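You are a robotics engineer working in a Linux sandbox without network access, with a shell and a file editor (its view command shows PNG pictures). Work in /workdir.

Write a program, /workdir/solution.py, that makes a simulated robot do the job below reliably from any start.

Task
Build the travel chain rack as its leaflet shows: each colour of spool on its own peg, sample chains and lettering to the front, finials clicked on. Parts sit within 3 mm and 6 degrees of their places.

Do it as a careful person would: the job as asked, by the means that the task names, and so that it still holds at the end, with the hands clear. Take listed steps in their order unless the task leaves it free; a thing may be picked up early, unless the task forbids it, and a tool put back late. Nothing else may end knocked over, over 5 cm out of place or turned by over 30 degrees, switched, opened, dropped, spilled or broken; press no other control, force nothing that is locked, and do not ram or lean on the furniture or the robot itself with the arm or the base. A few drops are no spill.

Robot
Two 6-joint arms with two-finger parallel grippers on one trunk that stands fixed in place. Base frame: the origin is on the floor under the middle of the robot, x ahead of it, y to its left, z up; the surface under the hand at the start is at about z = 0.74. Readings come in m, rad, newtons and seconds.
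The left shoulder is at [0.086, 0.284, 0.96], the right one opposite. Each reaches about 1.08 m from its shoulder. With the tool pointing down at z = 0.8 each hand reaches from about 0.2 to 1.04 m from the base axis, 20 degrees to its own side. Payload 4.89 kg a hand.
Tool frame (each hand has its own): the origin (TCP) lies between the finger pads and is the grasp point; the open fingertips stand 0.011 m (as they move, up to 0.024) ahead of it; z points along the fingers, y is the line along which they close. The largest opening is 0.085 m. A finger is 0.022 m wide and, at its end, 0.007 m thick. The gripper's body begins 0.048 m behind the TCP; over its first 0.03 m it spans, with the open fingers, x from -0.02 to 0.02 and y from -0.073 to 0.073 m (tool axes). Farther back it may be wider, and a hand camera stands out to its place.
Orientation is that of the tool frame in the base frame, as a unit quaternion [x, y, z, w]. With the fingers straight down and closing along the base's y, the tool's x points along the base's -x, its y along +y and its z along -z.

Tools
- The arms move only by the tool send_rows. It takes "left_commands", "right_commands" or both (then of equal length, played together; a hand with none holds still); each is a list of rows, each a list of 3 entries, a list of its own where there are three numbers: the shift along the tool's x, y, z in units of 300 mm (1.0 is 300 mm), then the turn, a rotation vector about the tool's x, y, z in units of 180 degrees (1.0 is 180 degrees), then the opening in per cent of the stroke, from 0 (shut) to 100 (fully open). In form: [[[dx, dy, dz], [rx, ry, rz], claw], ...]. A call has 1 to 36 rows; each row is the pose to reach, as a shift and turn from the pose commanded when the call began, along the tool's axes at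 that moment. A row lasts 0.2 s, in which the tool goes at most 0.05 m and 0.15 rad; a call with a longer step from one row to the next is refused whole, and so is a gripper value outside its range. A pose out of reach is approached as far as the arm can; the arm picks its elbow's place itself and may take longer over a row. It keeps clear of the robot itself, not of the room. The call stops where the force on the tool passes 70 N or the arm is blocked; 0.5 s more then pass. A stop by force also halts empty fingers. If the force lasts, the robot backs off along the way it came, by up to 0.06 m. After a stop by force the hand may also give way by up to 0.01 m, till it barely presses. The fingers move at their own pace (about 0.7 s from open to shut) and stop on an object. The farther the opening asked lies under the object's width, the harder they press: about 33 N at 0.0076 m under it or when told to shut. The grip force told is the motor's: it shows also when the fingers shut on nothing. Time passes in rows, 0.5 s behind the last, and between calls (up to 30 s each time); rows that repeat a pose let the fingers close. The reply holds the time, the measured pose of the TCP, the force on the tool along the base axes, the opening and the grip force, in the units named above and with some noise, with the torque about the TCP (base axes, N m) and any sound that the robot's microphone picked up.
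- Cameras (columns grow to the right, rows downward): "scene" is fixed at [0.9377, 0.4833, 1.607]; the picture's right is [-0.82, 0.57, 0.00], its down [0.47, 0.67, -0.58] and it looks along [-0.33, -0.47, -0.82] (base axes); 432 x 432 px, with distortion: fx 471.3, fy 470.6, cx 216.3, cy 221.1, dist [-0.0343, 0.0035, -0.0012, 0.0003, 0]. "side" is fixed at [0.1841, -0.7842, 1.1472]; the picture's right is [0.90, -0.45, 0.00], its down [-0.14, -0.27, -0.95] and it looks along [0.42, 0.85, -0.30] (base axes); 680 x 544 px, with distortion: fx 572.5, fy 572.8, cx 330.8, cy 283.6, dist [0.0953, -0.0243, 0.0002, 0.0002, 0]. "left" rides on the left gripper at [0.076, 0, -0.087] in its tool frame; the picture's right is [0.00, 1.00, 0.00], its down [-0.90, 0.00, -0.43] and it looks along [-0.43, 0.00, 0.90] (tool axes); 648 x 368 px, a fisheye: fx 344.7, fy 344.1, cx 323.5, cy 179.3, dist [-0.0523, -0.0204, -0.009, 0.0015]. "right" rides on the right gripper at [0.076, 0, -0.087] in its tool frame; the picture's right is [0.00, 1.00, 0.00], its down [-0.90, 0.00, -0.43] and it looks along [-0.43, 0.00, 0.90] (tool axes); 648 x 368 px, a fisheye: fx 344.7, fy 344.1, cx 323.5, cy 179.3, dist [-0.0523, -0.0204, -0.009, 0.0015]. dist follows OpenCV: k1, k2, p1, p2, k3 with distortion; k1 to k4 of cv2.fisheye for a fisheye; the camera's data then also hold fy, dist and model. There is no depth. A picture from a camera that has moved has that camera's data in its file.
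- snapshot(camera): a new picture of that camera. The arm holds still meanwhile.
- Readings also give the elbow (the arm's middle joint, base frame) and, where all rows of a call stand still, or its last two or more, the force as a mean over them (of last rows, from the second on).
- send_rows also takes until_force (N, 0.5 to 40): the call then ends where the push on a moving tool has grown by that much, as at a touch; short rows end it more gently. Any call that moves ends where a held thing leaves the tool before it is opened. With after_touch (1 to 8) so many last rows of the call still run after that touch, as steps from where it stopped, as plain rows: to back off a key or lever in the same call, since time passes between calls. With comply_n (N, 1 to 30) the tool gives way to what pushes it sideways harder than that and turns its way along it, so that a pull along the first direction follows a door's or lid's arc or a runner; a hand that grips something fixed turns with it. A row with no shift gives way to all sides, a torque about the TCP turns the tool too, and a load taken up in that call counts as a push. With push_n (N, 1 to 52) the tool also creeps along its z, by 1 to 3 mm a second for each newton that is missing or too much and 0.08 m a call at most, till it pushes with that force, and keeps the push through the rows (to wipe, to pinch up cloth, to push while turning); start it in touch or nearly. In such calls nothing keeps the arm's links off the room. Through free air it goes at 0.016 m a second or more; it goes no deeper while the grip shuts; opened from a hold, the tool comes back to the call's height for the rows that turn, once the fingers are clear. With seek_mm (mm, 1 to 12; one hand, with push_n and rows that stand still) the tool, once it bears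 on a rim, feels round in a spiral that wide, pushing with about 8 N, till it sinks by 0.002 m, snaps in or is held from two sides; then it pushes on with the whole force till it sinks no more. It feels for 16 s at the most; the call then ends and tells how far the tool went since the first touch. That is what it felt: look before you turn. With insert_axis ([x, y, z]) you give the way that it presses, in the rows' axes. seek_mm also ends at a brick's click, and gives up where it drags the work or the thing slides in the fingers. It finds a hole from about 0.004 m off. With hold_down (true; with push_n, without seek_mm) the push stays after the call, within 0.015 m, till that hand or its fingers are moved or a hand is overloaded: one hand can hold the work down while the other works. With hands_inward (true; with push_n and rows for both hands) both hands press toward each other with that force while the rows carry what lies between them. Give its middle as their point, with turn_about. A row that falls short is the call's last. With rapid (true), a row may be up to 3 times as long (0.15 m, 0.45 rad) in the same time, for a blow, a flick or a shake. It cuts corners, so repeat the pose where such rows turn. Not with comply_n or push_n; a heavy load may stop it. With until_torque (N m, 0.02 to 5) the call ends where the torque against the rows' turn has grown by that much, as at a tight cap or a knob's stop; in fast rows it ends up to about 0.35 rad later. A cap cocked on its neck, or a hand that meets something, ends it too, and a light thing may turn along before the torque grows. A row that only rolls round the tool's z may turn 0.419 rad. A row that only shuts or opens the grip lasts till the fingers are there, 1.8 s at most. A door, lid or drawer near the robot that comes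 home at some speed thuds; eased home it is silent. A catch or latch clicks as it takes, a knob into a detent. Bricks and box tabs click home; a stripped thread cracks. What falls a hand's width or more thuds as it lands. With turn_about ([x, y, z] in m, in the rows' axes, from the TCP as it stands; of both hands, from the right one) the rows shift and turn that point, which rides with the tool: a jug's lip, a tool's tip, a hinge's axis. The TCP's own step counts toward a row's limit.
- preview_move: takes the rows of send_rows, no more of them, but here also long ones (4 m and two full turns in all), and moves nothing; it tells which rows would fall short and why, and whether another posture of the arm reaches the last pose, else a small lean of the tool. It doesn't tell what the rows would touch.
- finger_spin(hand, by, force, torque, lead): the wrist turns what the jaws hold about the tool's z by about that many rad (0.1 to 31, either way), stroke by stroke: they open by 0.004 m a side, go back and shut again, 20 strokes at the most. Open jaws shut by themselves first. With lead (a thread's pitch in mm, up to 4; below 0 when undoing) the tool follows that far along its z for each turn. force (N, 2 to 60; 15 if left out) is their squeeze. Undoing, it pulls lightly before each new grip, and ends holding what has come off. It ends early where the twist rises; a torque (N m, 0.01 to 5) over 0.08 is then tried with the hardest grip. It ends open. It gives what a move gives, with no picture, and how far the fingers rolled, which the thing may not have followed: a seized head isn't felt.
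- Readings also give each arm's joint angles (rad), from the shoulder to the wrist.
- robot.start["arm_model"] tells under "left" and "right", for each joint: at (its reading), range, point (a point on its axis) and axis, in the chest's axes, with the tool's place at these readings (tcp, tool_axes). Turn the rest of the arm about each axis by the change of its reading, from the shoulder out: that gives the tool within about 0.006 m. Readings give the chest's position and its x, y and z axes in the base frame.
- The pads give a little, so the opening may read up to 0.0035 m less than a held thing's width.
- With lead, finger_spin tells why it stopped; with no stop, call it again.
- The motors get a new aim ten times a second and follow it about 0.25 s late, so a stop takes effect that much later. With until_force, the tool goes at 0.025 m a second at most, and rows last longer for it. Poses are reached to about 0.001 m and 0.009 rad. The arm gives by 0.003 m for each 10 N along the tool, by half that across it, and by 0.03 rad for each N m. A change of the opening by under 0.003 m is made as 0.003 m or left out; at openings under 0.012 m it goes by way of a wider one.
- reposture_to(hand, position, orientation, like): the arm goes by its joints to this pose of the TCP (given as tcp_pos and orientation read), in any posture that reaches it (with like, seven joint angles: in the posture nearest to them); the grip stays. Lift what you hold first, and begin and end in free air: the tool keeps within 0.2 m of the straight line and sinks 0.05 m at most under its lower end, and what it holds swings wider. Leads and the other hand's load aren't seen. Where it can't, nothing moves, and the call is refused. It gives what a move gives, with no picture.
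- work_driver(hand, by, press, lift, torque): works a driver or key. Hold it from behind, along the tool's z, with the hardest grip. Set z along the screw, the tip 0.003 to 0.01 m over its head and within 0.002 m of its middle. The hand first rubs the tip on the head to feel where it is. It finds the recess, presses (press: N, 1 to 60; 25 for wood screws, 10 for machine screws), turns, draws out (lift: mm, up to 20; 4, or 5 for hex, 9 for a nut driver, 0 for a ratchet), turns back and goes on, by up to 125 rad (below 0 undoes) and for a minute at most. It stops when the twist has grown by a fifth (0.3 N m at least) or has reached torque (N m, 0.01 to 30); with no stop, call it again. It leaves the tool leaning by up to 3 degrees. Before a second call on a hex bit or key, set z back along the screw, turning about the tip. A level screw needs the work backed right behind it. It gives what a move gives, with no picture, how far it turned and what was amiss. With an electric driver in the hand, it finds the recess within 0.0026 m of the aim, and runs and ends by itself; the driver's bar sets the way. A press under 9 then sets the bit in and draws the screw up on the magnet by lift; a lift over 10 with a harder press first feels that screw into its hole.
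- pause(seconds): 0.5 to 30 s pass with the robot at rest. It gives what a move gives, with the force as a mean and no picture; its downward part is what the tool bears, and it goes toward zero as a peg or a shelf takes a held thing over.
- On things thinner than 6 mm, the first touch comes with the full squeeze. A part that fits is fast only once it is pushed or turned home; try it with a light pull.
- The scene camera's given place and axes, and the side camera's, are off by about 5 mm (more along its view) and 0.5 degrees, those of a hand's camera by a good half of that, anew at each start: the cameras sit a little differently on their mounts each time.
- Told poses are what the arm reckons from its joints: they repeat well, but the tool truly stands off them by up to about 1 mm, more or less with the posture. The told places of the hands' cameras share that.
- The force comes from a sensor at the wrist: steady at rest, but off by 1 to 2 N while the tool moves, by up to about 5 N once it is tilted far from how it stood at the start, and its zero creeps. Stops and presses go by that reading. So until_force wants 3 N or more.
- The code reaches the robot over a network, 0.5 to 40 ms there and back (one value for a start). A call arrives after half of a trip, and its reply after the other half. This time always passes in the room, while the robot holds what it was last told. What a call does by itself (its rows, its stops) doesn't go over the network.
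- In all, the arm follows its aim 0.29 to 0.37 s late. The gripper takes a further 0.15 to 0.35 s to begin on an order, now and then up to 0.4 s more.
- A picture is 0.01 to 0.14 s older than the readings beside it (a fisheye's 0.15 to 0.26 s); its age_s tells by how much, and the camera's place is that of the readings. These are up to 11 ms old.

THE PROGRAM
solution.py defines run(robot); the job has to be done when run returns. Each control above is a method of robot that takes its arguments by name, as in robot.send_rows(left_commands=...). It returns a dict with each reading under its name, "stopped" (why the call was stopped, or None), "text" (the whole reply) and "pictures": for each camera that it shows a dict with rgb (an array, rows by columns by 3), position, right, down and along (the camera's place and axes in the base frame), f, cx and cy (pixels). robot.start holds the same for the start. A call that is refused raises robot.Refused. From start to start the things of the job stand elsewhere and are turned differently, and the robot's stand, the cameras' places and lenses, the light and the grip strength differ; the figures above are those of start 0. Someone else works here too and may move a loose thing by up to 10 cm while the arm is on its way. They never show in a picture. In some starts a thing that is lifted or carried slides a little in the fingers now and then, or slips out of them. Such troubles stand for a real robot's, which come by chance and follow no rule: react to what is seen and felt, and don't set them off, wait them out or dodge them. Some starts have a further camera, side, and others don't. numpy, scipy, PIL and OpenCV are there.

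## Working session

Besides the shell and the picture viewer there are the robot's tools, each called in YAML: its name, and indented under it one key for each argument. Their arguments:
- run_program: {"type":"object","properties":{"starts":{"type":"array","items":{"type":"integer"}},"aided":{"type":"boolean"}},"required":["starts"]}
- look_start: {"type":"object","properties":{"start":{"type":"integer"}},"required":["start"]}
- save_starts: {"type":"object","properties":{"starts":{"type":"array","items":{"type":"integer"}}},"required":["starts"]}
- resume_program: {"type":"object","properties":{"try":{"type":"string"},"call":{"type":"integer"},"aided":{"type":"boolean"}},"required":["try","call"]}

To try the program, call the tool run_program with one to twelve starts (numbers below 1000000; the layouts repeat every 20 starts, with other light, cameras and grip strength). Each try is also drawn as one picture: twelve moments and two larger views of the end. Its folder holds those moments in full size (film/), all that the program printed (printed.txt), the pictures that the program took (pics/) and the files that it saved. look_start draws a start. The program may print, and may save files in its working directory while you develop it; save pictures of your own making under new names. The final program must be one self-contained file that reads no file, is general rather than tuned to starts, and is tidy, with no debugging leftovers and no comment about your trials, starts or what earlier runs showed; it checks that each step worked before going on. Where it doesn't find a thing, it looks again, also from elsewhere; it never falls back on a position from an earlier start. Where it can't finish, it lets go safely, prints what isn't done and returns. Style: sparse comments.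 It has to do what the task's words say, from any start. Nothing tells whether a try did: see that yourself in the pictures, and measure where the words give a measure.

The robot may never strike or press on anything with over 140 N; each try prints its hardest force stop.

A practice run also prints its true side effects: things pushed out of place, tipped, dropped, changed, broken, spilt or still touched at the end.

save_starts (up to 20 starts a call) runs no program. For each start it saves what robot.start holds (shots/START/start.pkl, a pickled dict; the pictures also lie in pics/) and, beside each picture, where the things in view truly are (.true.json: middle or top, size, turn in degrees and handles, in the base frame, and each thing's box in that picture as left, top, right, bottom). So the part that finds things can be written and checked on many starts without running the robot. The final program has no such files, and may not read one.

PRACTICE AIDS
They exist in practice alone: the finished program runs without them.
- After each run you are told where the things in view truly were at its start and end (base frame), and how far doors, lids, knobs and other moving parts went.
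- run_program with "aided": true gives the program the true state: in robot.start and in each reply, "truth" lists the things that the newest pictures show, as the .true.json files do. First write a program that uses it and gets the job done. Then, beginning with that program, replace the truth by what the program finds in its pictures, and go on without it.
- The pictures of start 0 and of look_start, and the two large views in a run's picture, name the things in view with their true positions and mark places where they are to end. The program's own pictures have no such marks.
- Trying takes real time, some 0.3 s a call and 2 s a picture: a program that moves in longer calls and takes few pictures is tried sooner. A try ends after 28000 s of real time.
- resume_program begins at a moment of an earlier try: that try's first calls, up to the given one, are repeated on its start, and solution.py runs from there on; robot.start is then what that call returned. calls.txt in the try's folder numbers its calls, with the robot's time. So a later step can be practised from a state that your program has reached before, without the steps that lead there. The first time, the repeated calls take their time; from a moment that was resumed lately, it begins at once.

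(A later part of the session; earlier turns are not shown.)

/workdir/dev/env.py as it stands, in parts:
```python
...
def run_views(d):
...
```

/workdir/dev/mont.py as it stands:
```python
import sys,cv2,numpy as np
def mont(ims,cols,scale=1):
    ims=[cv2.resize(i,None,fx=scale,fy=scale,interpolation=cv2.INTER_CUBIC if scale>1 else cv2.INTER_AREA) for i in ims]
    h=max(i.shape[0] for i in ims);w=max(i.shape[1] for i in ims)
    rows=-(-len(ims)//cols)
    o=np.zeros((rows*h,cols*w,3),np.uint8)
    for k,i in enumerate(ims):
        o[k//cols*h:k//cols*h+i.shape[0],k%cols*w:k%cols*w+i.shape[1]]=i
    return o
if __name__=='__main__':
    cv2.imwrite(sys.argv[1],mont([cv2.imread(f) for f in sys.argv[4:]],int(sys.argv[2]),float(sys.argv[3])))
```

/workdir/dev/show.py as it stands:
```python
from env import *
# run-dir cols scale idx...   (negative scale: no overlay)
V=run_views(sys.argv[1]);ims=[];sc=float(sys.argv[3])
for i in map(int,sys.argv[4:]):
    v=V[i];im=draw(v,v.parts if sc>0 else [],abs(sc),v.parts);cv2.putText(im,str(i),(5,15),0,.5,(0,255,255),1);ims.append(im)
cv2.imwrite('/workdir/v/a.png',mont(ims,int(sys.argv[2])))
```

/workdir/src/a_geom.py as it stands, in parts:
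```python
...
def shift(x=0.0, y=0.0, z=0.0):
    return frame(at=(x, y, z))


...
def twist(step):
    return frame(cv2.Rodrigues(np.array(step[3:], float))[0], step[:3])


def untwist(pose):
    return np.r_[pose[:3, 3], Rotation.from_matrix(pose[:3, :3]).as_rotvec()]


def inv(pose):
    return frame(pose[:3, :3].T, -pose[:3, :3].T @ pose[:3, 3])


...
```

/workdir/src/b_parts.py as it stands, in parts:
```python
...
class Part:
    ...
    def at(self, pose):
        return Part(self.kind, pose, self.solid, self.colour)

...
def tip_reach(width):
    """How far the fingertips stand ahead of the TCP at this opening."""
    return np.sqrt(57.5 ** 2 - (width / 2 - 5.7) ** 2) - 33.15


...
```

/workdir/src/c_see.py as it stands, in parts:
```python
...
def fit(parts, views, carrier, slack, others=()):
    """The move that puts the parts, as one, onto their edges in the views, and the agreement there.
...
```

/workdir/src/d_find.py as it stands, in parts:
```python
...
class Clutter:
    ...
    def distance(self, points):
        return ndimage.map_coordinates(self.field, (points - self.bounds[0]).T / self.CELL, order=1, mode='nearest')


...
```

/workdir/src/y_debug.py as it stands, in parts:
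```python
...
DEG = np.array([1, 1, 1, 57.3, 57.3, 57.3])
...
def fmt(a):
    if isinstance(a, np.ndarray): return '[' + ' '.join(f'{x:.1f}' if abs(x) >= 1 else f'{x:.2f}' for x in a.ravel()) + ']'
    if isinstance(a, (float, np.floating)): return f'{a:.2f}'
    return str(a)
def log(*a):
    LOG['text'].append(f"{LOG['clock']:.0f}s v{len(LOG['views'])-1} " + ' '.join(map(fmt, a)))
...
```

```bash
cd /workdir && sed -n 428,452p runs/012_start76/log.txt | cut -c1-200; echo; grep -v "   move" runs/012_start62/log.txt | sed -n 6,75p | cut -c1-180
```

```text
695s v78 confirm finial 1 0.91 [0.07 -0.04 0.00 0.00 0.00 -0.00]
695s v78 == plan finial to (90, 66, 205) cost 1.06 left [0.00 0.00 17.8] (c0.0 lean 10 open 38 drop 0 roll -63 str 672) (c0.2 lean 10 open 22 drop 0 roll -6 str 650)
704s v78    move 312 l 21 [841.6 275.7 814.8] err [-0.15 0.31 -1.1] F [-0.18 -0.28 0.10] w 45.30  
704s v79 confirm finial 1 0.96 [0.64 0.50 0.00 0.00 -0.00 0.00]
705s v79    move 314 l 1 [841.6 275.7 814.8] err [-0.11 0.22 -0.77] F [-0.31 -0.58 0.20] w 38.40  
708s v79    move 315 l 2 [841.8 275.5 770.4] err [0.17 -0.69 -0.50] F [-1.0 0.50 -0.30] w 38.10 {'until_force': 6} 
709s v79    move 316 l 1 [841.8 275.5 770.4] err [0.12 -0.48 -0.35] F [-0.88 0.14 -0.33] w 0.00  
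710s v79    move 317 l 1 [841.8 275.4 770.4] err [0.08 -0.44 -0.25] F [-0.89 0.11 -0.31] w 38.10  
711s v79    move 318 l 1 [842.0 276.2 814.6] err [0.40 0.50 -0.20] F [-0.20 0.60 0.50] w 38.10  
711s v79 TROUBLE the fingers missed the finial
717s v79    move 319 l 26 [843.2 311.7 979.5] err [0.25 0.72 0.53] F [-0.53 0.13 0.68] w 38.10  
722s v80    move 321 l 17 [849.3 277.4 965.9] err [-0.19 0.42 -0.13] F [-0.87 0.42 0.01] w 38.10  
724s v81    move 323 l 10 [791.9 287.7 974.9] err [0.03 0.28 -0.38] F [-0.31 0.26 0.20] w 38.10  
728s v82    move 325 l 16 [831.2 247.5 979.0] err [-0.23 0.07 0.03] F [-0.84 -0.10 -0.03] w 38.10  
728s v83 confirm stand 1 1.00 [-0.22 0.02 -0.00 -0.00 0.00 0.07]
728s v83 confirm sign 1 0.91 [-0.32 -0.19 0.00 -0.00 -0.00 -0.13]
728s v83 confirm finial 1 0.00 [-0.11 -0.08 0.00 -0.00 0.00 0.00]
728s v83 refind finial [(0.99, '[785.4 341.8 751.0]', 0), (0.48, '[655.3 421.0 748.0]', 90), (0.41, '[658.2 415.3 751.0]', 0)]
728s v83 == plan finial to (90, 66, 205) cost 2.51 left [0.00 0.00 17.8] (c2.1 lean 0 open 30 drop 0 roll -11 str 619) (c0.0 lean 0 open 22 drop 0 roll -6 str 696)
741s v83    move 327 l 13 [785.3 341.3 846.3] err [-0.09 -0.52 0.20] F [-0.39 0.21 0.20] w 45.00  
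741s v84 confirm finial 1 0.99 [0.24 0.01 0.00 -0.00 -0.00 0.00]
742s v84    move 329 l 1 [785.3 341.3 846.3] err [-0.06 -0.36 0.14] F [-0.55 0.19 0.39] w 30.10  
746s v84    move 330 l 3 [785.3 341.7 770.7] err [-0.32 -0.19 -0.40] F [-0.90 -0.40 -0.10] w 30.10 {'until_force': 6} 
747s v84    move 331 l 1 [785.4 341.7 770.8] err [-0.12 -0.13 -0.18] F [-0.84 -0.47 0.41] w 16.70  
748s v84    move 332 l 2 [784.7 341.7 793.3] err [-0.70 -0.00 0.50] F [-1.0 0.40 -0.50] w 16.70  

46s v12 == plan cheek to (-90, 0, 8) cost 1.14 left [0.00 10.0 75.0] (c0.1 lean 10 open 32 drop 0 roll -2 str 611) (c0.4 lean 10 open 16 drop 0 roll 165 str 763)
85s v13 confirm cheek 1 0.91 [-0.31 -0.45 -0.00 0.00 -0.00 -0.03]
99s v14 in hand 0.84 [-0.28 -0.03 -0.06 0.01 -0.00 -0.08] 0.84 [-0.17 -0.03 -0.62 0.01 -0.44 -0.08] 10.40
99s v14 confirm base 1 0.99 [-1.2 -0.54 0.00 -0.00 0.00 0.07]
99s v14 confirm base 1 0.99 [-0.01 0.00 -0.00 -0.00 0.00 0.00]
102s v15 in hand 0.80 [0.02 0.00 -0.05 0.01 0.00 -0.05] 0.81 [0.11 0.01 -0.56 0.01 -0.43 -0.03] 10.40
102s v15 confirm base 1 0.93 [-0.05 -0.22 -0.00 -0.00 0.00 0.22]
102s v15 confirm base 1 0.93 [0.00 -0.01 -0.00 -0.00 0.00 0.01]
105s v15 inserted [0.00 0.00 0.00] -0.05 [0.58 -0.30 -0.05] [1.3 -0.43 3.4]
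110s v16 confirm cheek 1 0.86 [0.24 0.58 0.00 0.00 0.00 -0.31]
110s v16 == plan cheek to (90, 0, 8) cost 1.48 right [0.00 10.0 65.0] (c0.2 lean 10 open 32 drop 0 roll -153 str 669) (c0.7 lean 10 open 16 drop 0 roll -142 str 789)
127s v17 confirm cheek 1 0.84 [0.49 0.87 0.00 -0.00 -0.00 0.13]
137s v18 in hand 0.66 [0.07 -0.03 -0.14 0.00 -0.00 -0.13] 0.82 [0.67 -0.04 -1.2 0.01 -0.33 -0.16] 10.40
137s v18 confirm base 1 1.00 [1.1 1.4 0.00 0.00 0.00 -0.15]
137s v18 confirm base 1 1.00 [0.00 0.00 0.00 0.00 0.00 -0.00]
139s v19 in hand 0.81 [0.00 0.01 -0.01 0.01 0.00 0.01] 0.80 [0.01 0.01 -0.07 0.01 -0.06 0.01] 10.40
139s v19 confirm base 1 1.00 [-0.14 0.04 -0.00 0.00 0.00 0.06]
139s v19 confirm base 1 1.00 [0.00 0.00 0.00 0.00 0.00 -0.00]
143s v19 inserted [0.00 0.00 0.00] 1.16 [-0.48 -0.07 1.2] [-0.80 -0.07 4.9]
148s v20 confirm cheek 1 0.83 [0.02 0.15 0.00 0.00 0.00 -0.11]
148s v20 == plan cheek to (-90, 0, 8) cost 1.00 left [0.00 10.0 65.0] (c0.0 lean 10 open 32 drop 0 roll 3 str 599) (c0.4 lean 10 open 16 drop 0 roll 165 str 761)
161s v21 confirm cheek 1 0.86 [-0.67 -1.1 -0.00 0.00 -0.00 0.07]
176s v22 in hand 0.85 [-0.02 -0.05 -0.08 0.01 0.00 -0.10] 0.87 [0.34 -0.04 5.0 0.01 1.4 -0.10] 10.40
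176s v22 confirm base 2 0.77 [-1.7 -1.2 -0.00 -0.00 0.00 0.03]
176s v22 confirm base 1 1.00 [0.92 -0.25 0.00 -0.00 0.00 -0.12]
178s v23 in hand 0.86 [0.03 -0.03 -0.06 0.01 0.00 0.01] 0.89 [0.37 -0.01 5.0 0.01 1.4 -0.03] 10.40
178s v23 confirm base 2 0.94 [0.25 -0.11 0.00 -0.00 0.00 0.05]
178s v23 confirm base 1 1.00 [0.10 -0.17 0.00 -0.00 0.00 -0.09]
180s v23 inserted [0.00 0.00 0.00] 18.63 [-0.28 0.31 18.6] [-0.14 0.17 0.50]
183s v23 inserted [-1.2 0.00 0.00] 18.63 [-0.53 -0.52 18.6] [0.27 0.16 0.60]
187s v23 inserted [1.2 0.00 0.00] 7.03 [0.05 0.34 7.0] [-0.24 0.15 1.2]
192s v23 inserted [2.4 0.00 0.00] 7.63 [-0.16 0.05 7.6] [-0.67 0.26 1.0]
196s v23 inserted [3.6 0.00 0.00] 7.93 [-0.42 -0.05 7.9] [-1.6 0.07 0.70]
200s v23 inserted [1.2 -1.2 0.00] 17.23 [0.82 0.38 17.2] [0.72 0.46 -0.70]
203s v23 inserted [1.2 1.2 0.00] 18.83 [-0.15 -0.39 18.8] [-0.13 -0.34 0.60]
207s v23 inserted [0.00 -1.2 0.00] 18.63 [-0.29 0.18 18.6] [0.12 -0.08 0.70]
210s v23 inserted [0.00 1.2 0.00] 18.53 [-0.16 -0.04 18.5] [-0.68 -0.15 0.90]
215s v23 inserted [2.4 -1.2 0.00] 7.33 [-0.19 0.42 7.3] [-0.61 -0.03 0.50]
220s v23 inserted [2.4 1.2 0.00] 7.73 [-0.07 -0.62 7.7] [-0.70 -0.56 1.8]
224s v23 inserted [3.6 -1.2 0.00] 7.63 [-0.41 0.64 7.6] [-1.7 0.44 0.80]
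228s v23 inserted [3.6 1.2 0.00] 18.83 [0.47 -0.65 18.8] [-0.63 -0.86 0.10]
231s v23 inserted [-1.2 -1.2 0.00] 18.73 [0.24 -0.07 18.7] [0.15 0.24 0.60]
234s v23 inserted [-1.2 1.2 0.00] 18.63 [0.12 -0.04 18.6] [-0.59 -0.13 1.1]
238s v23 inserted [-2.4 0.00 0.00] 18.63 [0.16 0.40 18.6] [0.00 0.00 0.00]
241s v23 inserted [4.8 0.00 0.00] 19.83 [0.04 0.31 19.8] [-0.68 -0.15 1.2]
245s v23 inserted [-2.4 -1.2 0.00] 18.73 [0.20 -0.44 18.7] [-0.79 0.34 0.40]
249s v23 inserted [-2.4 1.2 0.00] 18.53 [-0.19 -0.16 18.5] [-0.42 -0.40 0.40]
253s v23 inserted [4.8 -1.2 0.00] 20.03 [0.48 -0.03 20.0] [0.09 0.53 0.90]
254s v23 TROUBLE the cheek does not go onto its seat
259s v24 in hand 0.81 [0.17 -0.01 -0.08 0.01 -0.00 0.07] 0.90 [0.55 0.00 5.2 0.03 1.8 0.08] 10.40
264s v24 == plan cheek to (-90, 0, 8) cost 1.02 left [0.00 10.0 65.0] (c0.1 lean 10 open 32 drop 0 roll 70 str 323) (c0.4 lean 10 open 16 drop 0 roll 165 str 762)
266s v25 confirm cheek 1 0.87 [-0.28 0.27 -0.00 -0.00 0.00 0.08]
278s v26 in hand 0.82 [0.25 -0.03 0.06 0.00 0.00 -0.13] 0.83 [0.21 -0.03 0.19 0.00 0.06 -0.11] 10.40
278s v26 confirm base 2 0.91 [-0.15 1.2 -0.00 0.00 0.00 -0.43]
278s v26 confirm base 1 1.00 [0.17 0.01 0.00 -0.00 -0.00 0.13]
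280s v27 in hand 0.81 [-0.02 -0.01 0.03 0.01 0.00 -0.03] 0.80 [-0.04 -0.01 0.13 0.01 0.07 -0.03] 10.40
280s v27 confirm base 2 0.96 [0.01 -0.27 -0.00 -0.00 0.00 -0.05]
280s v27 confirm base 1 1.00 [0.06 -0.08 0.00 -0.00 0.00 0.00]
284s v27 inserted [0.00 0.00 0.00] 0.38 [0.10 -0.26 0.38] [-0.57 0.69 0.90]
289s v28 confirm cheek 1 0.88 [0.20 0.56 0.00 0.00 0.00 -0.29]
289s v28 == plan shelf to (0, -31, 61) cost 0.89 left [-20.0 0.00 12.8] (c0.1 lean 0 open 56 drop 0 roll 71 str 486) (c0.1 lean 0 open 40 drop 0 roll 83 str 716)
296s v29 confirm shelf 1 0.92 [0.81 -0.04 0.00 0.00 -0.00 -0.01]
307s v30 in hand 0.92 [0.07 -0.04 -0.07 0.02 -0.00 0.04] 0.93 [0.11 -0.05 -0.56 0.02 -0.18 0.03] 34.10
307s v30 confirm base 3 0.83 [0.66 0.99 0.00 -0.00 0.00 0.00]
307s v30 confirm cheek 1 0.50 [-0.19 -0.17 -0.00 -0.00 0.00 0.01]
307s v30 confirm cheek 1 0.82 [0.03 -0.04 0.00 0.00 0.00 -0.05]
310s v31 in hand 0.91 [0.14 0.00 -0.07 0.00 -0.00 0.04] 0.91 [0.23 0.00 -0.58 0.00 -0.14 0.04] 34.10
310s v31 confirm base 3 0.76 [-0.11 -0.26 -0.00 0.00 0.00 0.01]
310s v31 confirm cheek 1 0.32 [-0.24 -0.00 -0.00 -0.00 0.00 -0.05]
310s v31 confirm cheek 1 0.77 [0.05 -0.15 0.00 0.00 -0.00 0.00]
```

```bash
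cd /workdir && cat > dev/inhand.py <<'E'
import re,sys,glob,numpy as np
from collections import defaultdict
S=defaultdict(list)
for f in sorted(glob.glob(f'/workdir/runs/{sys.argv[1]}/log.txt')):
    L=[l for l in open(f) if '   move' not in l]
    for i,l in enumerate(L):
        if '== plan' in l: kind=l.split(' to ')[0].split()[-1]
        if 'in hand' in l:
            v=[float(x) for x in re.findall(r'-?\d+\.\d+',l.split('in hand')[1])]
            S[kind].append(v)
            if abs(v[10])>1.6 or abs(v[8])>2 or abs(v[12])>1.3 or v[7]-v[0]>.08:
                print(f.split('/')[3][4:],l.split()[1],kind,v[0],v[7],'x',v[8],'z',v[10],'r',v[12],'|',L[i+3].split('inserted')[1][:28] if 'inserted' in L[i+3] else '')
for k,v in S.items():
    v=np.array(v);print(k,len(v),'x,z,r median',np.median(v[:,[8,10,12]],0).round(2),'p90',np.percentile(abs(v[:,[8,10,12]]),90,axis=0).round(2),'gain p90',np.percentile(v[:,7]-v[:,0],90).round(2),'share min',v[:,7].min())
E
python dev/inhand.py '012_*'; grep -h inserted runs/012_*/log.txt | grep -v "\[0.00 0.00 0.00\]" | wc -l;  grep inserted runs/012_*/log.txt | grep -v "inserted \[0.00 0.00 0.00\]" | grep -v start62.*v23 | cut -c9-120
```

```text
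start60 v14 cheek 0.82 0.89 x 0.21 z -2.1 r -1.3 | 
start60 v15 cheek 0.79 0.85 x 0.94 z -2.1 r -1.3 |  [0.00 0.00 0.00] -0.13 [0.0
start60 v36 spool 0.65 0.79 x 0.18 z -1.3 r 0.4 | 
start60 v40 spool 0.73 0.84 x 0.61 z -1.2 r 0.26 | 
start60 v45 spool 0.66 0.8 x 0.72 z -0.9 r 0.01 |  [0.00 0.00 0.00] 1.88 [0.45
start60 v48 spool 0.63 0.78 x 0.95 z -1.1 r -0.38 | 
start60 v66 spool 0.65 0.74 x 0.1 z -0.09 r 0.44 |  [0.00 0.00 0.00] 1.01 [-0.3
start60 v69 bar 0.81 0.82 x -1.2 z -2.6 r 0.02 | 
start60 v85 finial 0.79 0.95 x -0.46 z 0.92 r -0.37 | 
start60 v90 sign 0.86 0.89 x 0.62 z -2.3 r -0.22 |  [0.00 0.00 0.00] 0.26 [-0.4
start62 v18 cheek 0.66 0.82 x 0.67 z -1.2 r -0.33 | 
start62 v22 cheek 0.85 0.87 x 0.34 z 5.0 r 1.4 | 
start62 v23 cheek 0.86 0.89 x 0.37 z 5.0 r 1.4 |  [0.00 0.00 0.00] 18.63 [-0.
start62 v24 cheek 0.81 0.9 x 0.55 z 5.2 r 1.8 | 
start62 v38 spool 0.36 0.68 x -2.1 z -2.0 r 0.46 | 
start62 v42 spool 0.8 0.89 x -0.59 z 0.27 r 1.1 | 
start62 v47 spool 0.71 0.84 x -0.05 z 0.14 r 0.89 |  [0.00 0.00 0.00] 0.23 [-0.1
start62 v50 spool 0.79 0.9 x -0.62 z 0.21 r 0.84 | 
start62 v60 spool 0.73 0.85 x -1.0 z 1.1 r 1.7 |  [0.00 0.00 0.00] 0.15 [-0.0
start65 v42 spool 0.73 0.7 x 1.5 z -1.5 r 2.1 | 
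start65 v54 spool 0.69 0.75 x 0.56 z -0.93 r 2.8 | 
start65 v63 bar 0.99 0.97 x 2.4 z -1.1 r -0.31 | 
start65 v67 bar 0.96 0.93 x 2.5 z -0.84 r -0.84 | 
start65 v74 finial 0.89 1.0 x -1.2 z 1.9 r -0.76 | 
start66 v42 spool 0.69 0.78 x -1.6 z 0.62 r 1.2 | 
start66 v43 spool 0.77 0.79 x 1.1 z -1.0 r -1.4 |  [0.00 0.00 0.00] 0.22 [0.24
start66 v63 bar 0.95 0.93 x 3.8 z -0.24 r -0.18 | 
start66 v66 bar 0.87 0.86 x 3.9 z -1.7 r 0.1 | 
start66 v79 finial 0.61 0.9 x -1.1 z 1.7 r -1.2 | 
start72 v18 cheek 0.77 0.86 x 2.0 z 0.7 r 1.4 | 
start72 v22 shelf 0.8 0.91 x -0.03 z 1.4 r 1.8 | 
start72 v31 spool 0.73 0.81 x -0.19 z 0.32 r 0.73 |  [0.00 0.00 0.00] 0.67 [0.16
start72 v34 spool 0.71 0.85 x -0.04 z 0.04 r 0.97 | 
start72 v46 spool 0.77 0.91 x -0.4 z -0.02 r 1.2 | 
start72 v51 spool 0.8 0.89 x -0.3 z 0.42 r 0.6 |  [0.00 0.00 0.00] 0.19 [0.35
start72 v54 spool 0.68 0.77 x -0.77 z 0.22 r 0.71 | 
start72 v58 spool 0.75 0.86 x -0.33 z 0.44 r 0.79 | 
start72 v67 bar 0.95 0.88 x 3.3 z -0.85 r -0.42 | 
start72 v76 finial 0.57 0.99 x -0.01 z -4.8 r 1.7 | 
start72 v84 finial 0.15 1.0 x -0.93 z -6.1 r 1.0 | 
start72 v88 finial 0.1 1.0 x -1.2 z -6.1 r 1.1 | 
start72 v94 sign 0.74 0.85 x 0.45 z -2.8 r -0.73 | 
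start72 v95 sign 0.94 0.9 x 1.6 z -1.1 r 2.0 |  [0.00 0.00 0.00] 3.26 [0.57
start75 v50 spool 0.66 0.81 x 1.9 z 0.12 r -1.9 | 
start75 v79 bar 0.3 0.89 x -0.04 z 0.17 r -3.7 | 
start75 v80 bar 0.94 0.87 x -0.51 z 1.8 r 0.15 | 
start75 v85 rail 0.66 0.89 x -0.18 z 3.1 r 2.8 | 
start76 v14 cheek 0.85 0.97 x 3.0 z -2.9 r 1.1 | 
start76 v18 cheek 0.73 0.83 x 2.9 z -2.7 r 0.82 | 
start76 v20 cheek 0.76 0.88 x 0.46 z 0.84 r 1.2 | 
start76 v41 spool 0.62 0.75 x 1.2 z -1.5 r -0.67 |  [0.00 0.00 0.00] 1.92 [-0.5
start76 v45 spool 0.71 0.82 x 0.12 z -0.1 r 0.52 |  [0.00 0.00 0.00] 0.36 [0.39
start76 v48 spool 0.73 0.82 x -1.1 z 1.1 r 1.2 | 
start76 v65 bar 0.91 0.83 x 2.1 z -2.5 r 0.35 | 
start76 v87 finial 0.24 1.0 x -0.72 z -6.5 r 1.5 | 
start76 v91 finial 0.27 1.0 x -1.2 z -6.6 r 1.5 | 
start78 v34 spool 0.51 0.81 x 0.48 z -0.35 r 1.9 | 
start78 v62 bar 0.96 0.96 x -0.08 z -2.7 r -0.05 | 
start78 v63 bar 0.97 0.93 x 2.4 z 0.21 r 0.12 | 
start78 v75 finial 0.87 0.99 x -0.7 z 1.4 r -0.76 |  [0.00 0.00 0.00] 0.13 [0.52
start78 v76 finial 0.13 1.0 x -1.3 z -4.4 r 0.27 | 
start78 v79 finial 0.77 0.94 x -0.25 z 1.1 r -1.2 |  [0.00 0.00 0.00] 0.53 [1.1 
start78 v80 finial 0.35 1.0 x -0.75 z -8.0 r 2.2 | 
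start78 v87 finial 0.72 0.88 x -0.34 z 1.0 r -0.93 |  [0.00 0.00 0.00] 0.01 [0.39
start78 v88 finial 0.19 1.0 x -0.56 z -7.2 r 1.9 | 
start78 v91 finial 0.72 0.99 x -0.6 z 1.7 r -1.2 |  [0.00 0.00 0.00] -0.27 [0.6
start78 v94 sign 0.73 0.82 x 0.46 z -0.84 r -0.07 | 
cheek 38 x,z,r median [ 0.15 -0.56 -0.2 ] p90 [0.84 2.76 1.33] gain p90 0.09 share min 0.73
shelf 32 x,z,r median [ 0.09 -0.48 -0.24] p90 [0.47 1.18 0.81] gain p90 0.04 share min 0.78
bar 35 x,z,r median [ 0.02 -0.33  0.  ] p90 [2.46 1.76 0.39] gain p90 0.02 share min 0.82
spool 128 x,z,r median [-0.04  0.02  0.36] p90 [1.   1.1  0.98] gain p90 0.11 share min 0.65
rail 16 x,z,r median [-0.02  0.28 -0.18] p90 [0.4  0.7  0.39] gain p90 0.05 share min 0.85
finial 56 x,z,r median [-0.36  0.3   0.02] p90 [0.97 5.45 1.2 ] gain p90 0.69 share min 0.83
sign 14 x,z,r median [ 0.16 -0.54 -0.08] p90 [0.57 1.94 0.67] gain p90 0.08 share min 0.58
36
_start65/log.txt:442s v63 inserted [-1.2 0.00 0.00] 2.82 [0.34 0.09 2.8] [0.41 -0.49 -0.70]
_start72/log.txt:130s v19 inserted [-1.2 0.00 0.00] 11.81 [-0.37 -0.36 11.8] [0.81 0.02 -1.4]
_start72/log.txt:134s v19 inserted [-2.4 0.00 0.00] 1.21 [0.63 -0.39 1.2] [0.76 0.32 0.50]
_start76/log.txt:107s v15 inserted [-1.2 0.00 0.00] 16.07 [0.05 0.68 16.1] [0.42 0.59 0.40]
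_start76/log.txt:110s v15 inserted [1.2 0.00 0.00] 16.07 [-0.38 -0.19 16.1] [0.30 -0.01 1.5]
_start76/log.txt:113s v15 inserted [-2.4 0.00 0.00] 16.17 [0.63 0.30 16.2] [0.70 0.08 1.1]
_start76/log.txt:116s v15 inserted [2.4 0.00 0.00] 15.77 [-0.28 -0.13 15.8] [0.18 -0.51 0.80]
_start76/log.txt:120s v15 inserted [0.00 -1.2 0.00] 15.97 [-0.12 -0.16 16.0] [0.48 -0.72 0.20]
_start76/log.txt:123s v15 inserted [0.00 1.2 0.00] 16.27 [0.16 -0.06 16.3] [0.49 -0.32 0.50]
_start76/log.txt:126s v15 inserted [-1.2 -1.2 0.00] 16.07 [0.17 -0.22 16.1] [0.50 -0.02 1.00]
_start76/log.txt:129s v15 inserted [-1.2 1.2 0.00] 14.57 [-0.72 0.41 14.6] [-0.05 -1.5 0.00]
_start76/log.txt:132s v15 inserted [1.2 -1.2 0.00] 16.07 [0.36 -0.61 16.1] [0.60 0.08 0.80]
_start76/log.txt:136s v15 inserted [1.2 1.2 0.00] 15.77 [-0.34 0.01 15.8] [1.0 0.27 1.4]
_start76/log.txt:141s v15 inserted [-2.4 -1.2 0.00] 2.37 [-0.30 0.63 2.4] [0.78 -0.73 1.1]
_start76/log.txt:204s v21 inserted [-1.2 0.00 0.00] 14.59 [1.2 -0.23 14.6] [-0.17 0.91 -0.40]
_start76/log.txt:207s v21 inserted [1.2 0.00 0.00] 14.59 [-0.37 -0.76 14.6] [0.02 0.50 -0.10]
_start76/log.txt:212s v21 inserted [-2.4 0.00 0.00] 1.29 [0.67 0.33 1.3] [0.41 0.29 -0.80]
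_start76/log.txt:601s v69 inserted [-1.2 0.00 0.00] 3.37 [0.64 -0.04 3.4] [0.13 0.79 -0.20]
```

```bash
cd /workdir && grep -n -B9 -A14 "TROUBLE the sign slipped" runs/012_start62/log.txt | cut -c1-220; grep -B3 -A0 "TROUBLE" runs/012_start75/log.txt | cut -c1-260; grep -E "refind|plan bar|front" runs/012_start75/log.txt | cut -c1-200
```

```text
519-794s v93 confirm finial 1 0.78 [-0.29 -0.67 -0.00 0.00 0.00 -0.00]
520-794s v93 == plan sign to (0, 66, 196) cost 0.23 left [0.00 0.00 38.0] (c0.1 lean 0 open 27 drop 0 roll 90 str 534) (c0.1 lean 0 open 11 drop 0 roll -100 str 676)
521-799s v93    move 368 l 18 [673.9 232.8 845.8] err [0.79 0.59 -0.46] F [-0.02 -0.29 -0.05] w 44.70  
522-799s v94 confirm sign 1 1.00 [-0.57 0.46 0.00 0.00 -0.00 0.12]
523-800s v94    move 370 l 1 [673.9 232.8 845.8] err [0.55 0.41 -0.32] F [-0.32 -0.22 0.21] w 26.80  
524-803s v94    move 371 l 2 [674.0 232.7 801.2] err [0.38 -0.04 -0.06] F [0.00 -0.40 0.70] w 26.80 {'until_force': 6} 
525-804s v94    move 372 l 1 [673.9 232.7 801.1] err [0.16 -0.03 -0.14] F [-0.18 -0.41 0.54] w 4.70  
526-806s v94    move 373 l 2 [674.2 232.7 823.1] err [0.30 -0.00 -0.00] F [0.00 -0.60 -0.20] w 4.70  
527-808s v94    move 374 l 31 [674.2 204.1 928.3] err [0.65 184.3 -92.8] F [-0.20 -0.10 0.00] w 0.00  {'stopped': 'stopped in row 5 (left hand): the held thing left the tool; the commanded pose is now the measured one'}
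528:808s v94 TROUBLE the sign slipped out
529-810s v94    move 375 l 9 [678.6 255.2 979.3] err [-0.10 0.12 0.33] F [-0.23 -1.0 -0.04] w 0.00  
530-815s v95    move 377 l 17 [750.8 198.0 966.3] err [-0.65 0.21 0.27] F [-0.72 -0.28 -0.02] w 0.00  
531-818s v96    move 379 l 10 [625.0 238.1 975.6] err [0.02 -0.33 0.32] F [-0.30 -0.09 0.62] w 0.00  
532-822s v97    move 381 l 16 [658.3 193.7 979.2] err [-0.65 0.11 0.23] F [-0.65 0.23 0.03] w 0.00  
533-822s v98 confirm stand 1 0.91 [-0.21 -0.28 -0.00 -0.00 -0.00 0.13]
534-822s v98 confirm cheek 1 0.84 [-0.45 -0.50 -0.00 -0.00 0.00 0.29]
535-822s v98 confirm sign 1 0.20 [0.43 -0.77 0.00 0.02 -0.01 -4.2]
536-822s v98 refind sign [(0.35, '[932.6 460.5 765.0]', 0), (0.32, '[631.4 492.2 765.0]', 0), (0.29, '[592.8 428.3 742.5]', 90)]
537-824s v98    move 383 l 3 [658.0 193.8 1060.5] err [-0.30 0.10 0.50] F [-0.30 0.00 0.40] w 0.00  
538-830s v98    move 384 l 24 [740.2 519.9 1070.6] err [0.20 -0.10 0.60] F [-0.33 -0.07 0.23] w 85.30  
539-833s v99    move 386 l 8 [680.1 379.8 1069.9] err [0.10 -0.20 -0.10] F [-0.32 -1.2 0.22] w 85.30  
540-837s v100    move 388 l 16 [689.7 300.5 1070.3] err [-0.30 0.50 0.30] F [-0.40 -0.22 -0.24] w 85.30  
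541-840s v101    move 390 l 11 [599.7 230.4 1060.4] err [-0.30 0.40 0.40] F [0.15 -0.57 -0.02] w 85.30  
542-842s v102    move 392 l 11 [479.8 279.7 1050.3] err [-0.20 -0.30 0.30] F [-0.35 -0.53 -0.46] w 85.30  
437s v61    move 205 r 2 [834.8 -398.9 807.4] err [0.20 -0.32 0.06] F [-0.20 -0.40 -0.30] w 36.00 {'until_force': 6} 
438s v61    move 206 r 1 [834.8 -398.9 807.3] err [0.14 -0.23 -0.05] F [-0.18 -0.49 -0.29] w 13.90  
440s v61    move 207 r 2 [834.5 -398.7 828.7] err [-0.30 0.20 -0.60] F [-0.20 -0.30 -1.2] w 0.00  {'stopped': 'stopped in row 2 (right hand): the held thing left the tool; the commanded pose is now the measured one'}
440s v61 TROUBLE the bar slipped out
--
468s v66    move 220 r 1 [837.3 -398.9 807.1] err [-0.08 -0.13 -0.23] F [0.14 -0.35 -0.68] w 13.90  
469s v66    move 221 r 2 [837.5 -398.8 829.2] err [0.20 0.10 0.10] F [-0.10 -0.60 -2.3] w 13.90  
472s v66    move 222 r 20 [828.8 -311.4 1027.9] err [23.8 -250.7 49.8] F [0.30 -0.40 -1.4] w 0.00  {'stopped': 'stopped in row 8 (right hand): the held thing left the tool; the commanded pose is now the measured one', 'heard': 'thud'}
472s v66 TROUBLE the bar slipped out
46s v12 front base 7.26
46s v12 front sign 0.85
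46s v12 front bar -0.48
46s v12 front bar 0.45
425s v60 == plan bar to (0, 4.2, 78) cost 2.23 right [-40.0 0.00 54.0] (c0.1 lean 0 open 36 drop 0 roll 79 str 669) (c1.2 lean 0 open 20 drop 3 roll 110 str 736)
454s v65 == plan bar to (0, 4.2, 78) cost 2.23 right [-40.0 0.00 54.0] (c0.1 lean 0 open 36 drop 0 roll 80 str 672) (c1.2 lean 0 open 20 drop 3 roll 110 str 736)
486s v70 refind bar [(0.84, '[749.8 -370.3 747.0]', 90)]
486s v70 front bar 2.99
486s v70 == plan bar to None cost 1.44 right [-40.0 0.00 42.0] (c0.4 lean 10 open 36 drop 0 roll -24 str 790) (c0.0 lean 10 open 20 drop 0 roll -17 str 427)
518s v72 == plan bar to (0, 4.2, 78) cost 2.13 right [-40.0 0.00 54.0] (c0.0 lean 0 open 36 drop 0 roll -16 str 476) (c1.1 lean 0 open 20 drop 3 roll 110 str 736)
548s v76 == plan bar to (0, -61.2, 33) cost 6.51 right [-112.5 4.8 26.0] (c0.1 lean 0 open 74 drop 0 roll -89 str 595) left [-40.0 0.00 54.0] (c1.1 lean 45 open 36 drop 3 roll 161 str 458) (c1.1 lean 
```

```bash
cd /workdir && export OMP_NUM_THREADS=1 && cat > dev/inhand2.py <<'E'
from env import *
import re
def cases(d):
    V=run_views(d);first=False
    for l in open(f'/workdir/runs/{d}/log.txt'):
        if '== plan' in l: kind=l.split(' to ')[0].split()[-1];first=l.count('(c')==2
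        if 'in hand' in l and first:
            first=False
            v=np.array([float(x) for x in re.findall(r'-?\d+\.\d+',l.split('in hand')[1])]);i=int(l.split()[1][1:]);view=V[i]
            if not view.parts: continue
            pads=view.tool@shift(z=tip_reach(view.width)-8)
            p=min([p for p in view.parts if p.kind==kind],key=lambda p:p.distance(pads[None,:3,3])[0])
            s=(v[8:14] if v[7]>v[0]+.0801 else v[1:7])/DEG
            yield i,view,p.at(pads@inv(twist(s))@inv(pads)@p.pose),pads,v
if __name__=='__main__':
  R={}
  for d in sorted(glob.glob('/workdir/runs/'+sys.argv[1])):
    d=d.split('/')[-1]
    for i,view,p,pads,v in cases(d):
        m,s=fit([p],[view],pads,(0.2,0.3,9,0.3,6,0.5));t=untwist(inv(pads)@m@pads)*DEG
        R.setdefault(p.kind,[]).append([t[0],t[2],t[4],s-v[0]])
        if abs(t[2])>1.5 or abs(t[4])>1.5 or p.kind=='cheek': print(d[4:],i,p.kind,'H1',v[0],v[1],'H2',fmt(s),fmt(t[[0,2,4]]),'H3',v[7],v[[8,10,12]])
  for k,r in R.items(): print(k,np.median(r,0),np.percentile(np.abs(r),90,axis=0))
E
python dev/inhand2.py '012_*'
```

```text
start60 14 cheek H1 0.82 -0.68 H2 0.89 [0.04 -1.9 -1.2] H3 0.89 [ 0.21 -2.1  -1.3 ]
start60 18 cheek H1 0.88 -0.99 H2 0.83 [-0.00 -1.4 -0.14] H3 0.83 [-0.01 -1.4  -0.15]
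start60 69 bar H1 0.81 -1.3 H2 0.64 [-0.02 -3.9 0.58] H3 0.82 [-1.2  -2.6   0.02]
start60 73 bar H1 0.97 -1.9 H2 0.95 [0.04 0.16 -2.4] H3 0.97 [-2.  1.  0.]
start62 14 cheek H1 0.84 -0.28 H2 0.83 [-0.03 -0.79 -0.48] H3 0.84 [-0.17 -0.62 -0.44]
start62 18 cheek H1 0.66 0.07 H2 0.71 [0.05 -0.86 -0.65] H3 0.82 [ 0.67 -1.2  -0.33]
start62 22 cheek H1 0.85 -0.02 H2 0.87 [0.01 -0.54 -0.31] H3 0.87 [0.34 5.   1.4 ]
start62 26 cheek H1 0.82 0.25 H2 0.83 [0.04 0.26 -0.05] H3 0.83 [0.21 0.19 0.06]
start62 38 spool H1 0.36 -0.54 H2 0.61 [0.02 -3.5 2.8] H3 0.68 [-2.1  -2.    0.46]
start65 14 cheek H1 0.78 -0.47 H2 0.77 [0.04 -0.37 0.37] H3 0.79 [ 0.33 -0.71  0.34]
start65 18 cheek H1 0.83 -0.57 H2 0.84 [-0.04 -0.81 0.11] H3 0.82 [-0.31 -0.69 -0.07]
start65 54 spool H1 0.69 -0.29 H2 0.77 [0.01 -0.21 2.6] H3 0.75 [ 0.56 -0.93  2.8 ]
start65 74 finial H1 0.89 -0.11 H2 1.00 [-0.01 0.37 -3.4] H3 1.0 [-1.2   1.9  -0.76]
start65 78 finial H1 0.82 0.07 H2 0.87 [-0.00 0.38 -1.5] H3 0.87 [-0.83  1.4  -0.56]
start66 14 cheek H1 0.82 -0.57 H2 0.79 [-0.08 -9.1 -3.5] H3 0.84 [-0.48 -0.96 -1.  ]
start66 18 cheek H1 0.82 -0.6 H2 0.77 [-0.02 2.9 4.1] H3 0.84 [-0.65 -0.14 -0.35]
start66 46 spool H1 0.8 -1.8 H2 0.78 [-0.01 -2.6 -0.62] H3 0.87 [-1.2  -0.87 -0.04]
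start66 66 bar H1 0.87 0.13 H2 0.89 [-0.01 -1.9 0.32] H3 0.86 [ 3.9 -1.7  0.1]
start66 79 finial H1 0.61 -0.16 H2 0.88 [-0.01 0.33 -2.7] H3 0.9 [-1.1  1.7 -1.2]
start72 14 cheek H1 0.91 -0.6 H2 0.89 [-0.00 -0.54 0.02] H3 0.9 [-0.67 -0.03 -0.26]
start72 18 cheek H1 0.77 1.8 H2 0.76 [0.01 2.1 0.90] H3 0.86 [2.  0.7 1.4]
start72 22 shelf H1 0.8 0.14 H2 0.91 [-0.01 1.4 1.8] H3 0.91 [-0.03  1.4   1.8 ]
start72 62 bar H1 0.9 -0.34 H2 0.90 [-0.04 -2.4 -0.18] H3 0.91 [-0.28 -0.76 -0.05]
start72 78 finial H1 1.0 -0.24 H2 1.00 [-0.00 -0.06 -1.7] H3 1.0 [-0.7   0.74 -0.45]
start72 94 sign H1 0.74 -0.26 H2 0.82 [0.03 -2.2 -1.0] H3 0.85 [ 0.45 -2.8  -0.73]
start75 14 cheek H1 0.75 -0.13 H2 0.80 [-0.01 0.07 -0.21] H3 0.81 [-0.16  0.16 -0.02]
start75 18 cheek H1 0.84 -0.13 H2 0.90 [0.03 -0.74 -0.39] H3 0.9 [ 0.22 -1.1  -0.69]
start75 42 spool H1 0.71 -0.27 H2 0.65 [-0.00 0.33 1.6] H3 0.74 [-0.89  1.1   0.7 ]
start75 50 spool H1 0.66 1.9 H2 0.69 [0.03 2.4 -0.41] H3 0.81 [ 1.9   0.12 -1.9 ]
start75 58 spool H1 0.73 -0.74 H2 0.69 [-0.01 -0.42 1.6] H3 0.78 [-1.    0.51  0.65]
start76 14 cheek H1 0.85 -0.27 H2 0.89 [-0.00 -0.66 -0.44] H3 0.97 [ 3.  -2.9  1.1]
start76 20 cheek H1 0.76 0.17 H2 0.92 [0.00 1.2 1.1] H3 0.88 [0.46 0.84 1.2 ]
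start76 32 spool H1 0.74 -0.65 H2 0.65 [0.00 -0.11 2.2] H3 0.73 [-1.3   0.86  0.67]
start76 48 spool H1 0.73 -0.29 H2 0.77 [-0.01 0.19 2.2] H3 0.82 [-1.1  1.1  1.2]
start78 14 cheek H1 0.9 -0.58 H2 0.88 [0.04 -0.95 -0.40] H3 0.93 [-0.55 -0.57 -0.82]
start78 18 cheek H1 0.84 -0.05 H2 0.88 [0.05 -0.76 -0.42] H3 0.9 [ 0.24 -0.83 -0.27]
start78 34 spool H1 0.51 0.02 H2 0.77 [0.02 0.25 2.0] H3 0.81 [ 0.48 -0.35  1.9 ]
start78 62 bar H1 0.96 -0.25 H2 0.98 [-0.02 -3.0 -0.09] H3 0.96 [-0.08 -2.7  -0.05]
start78 74 finial H1 0.94 -0.03 H2 1.00 [-0.01 0.30 -2.2] H3 0.95 [-0.8   1.4  -0.52]
cheek [ 0.01 -0.7  -0.26  0.01] [0.05 2.34 1.9  0.07]
shelf [ 0.02 -0.4  -0.33 -0.  ] [0.06 0.83 0.6  0.05]
spool [-0.01 -0.17  0.51  0.01] [0.03 1.18 1.49 0.12]
bar [-0.01 -0.14 -0.02 -0.  ] [0.04 2.78 0.47 0.1 ]
rail [-0.    0.22 -0.21  0.  ] [0.05 0.53 0.31 0.04]
finial [-0.   -0.03 -0.61  0.  ] [0.01 0.38 2.03 0.06]
sign [-0.01 -0.53 -0.24  0.  ] [0.03 1.43 0.65 0.1 ]
```

```bash
cd /workdir && export OMP_NUM_THREADS=1 && python dev/show.py 012_start62 2 -1 95 96 97 98 22 26
```

```text
(no output)
```

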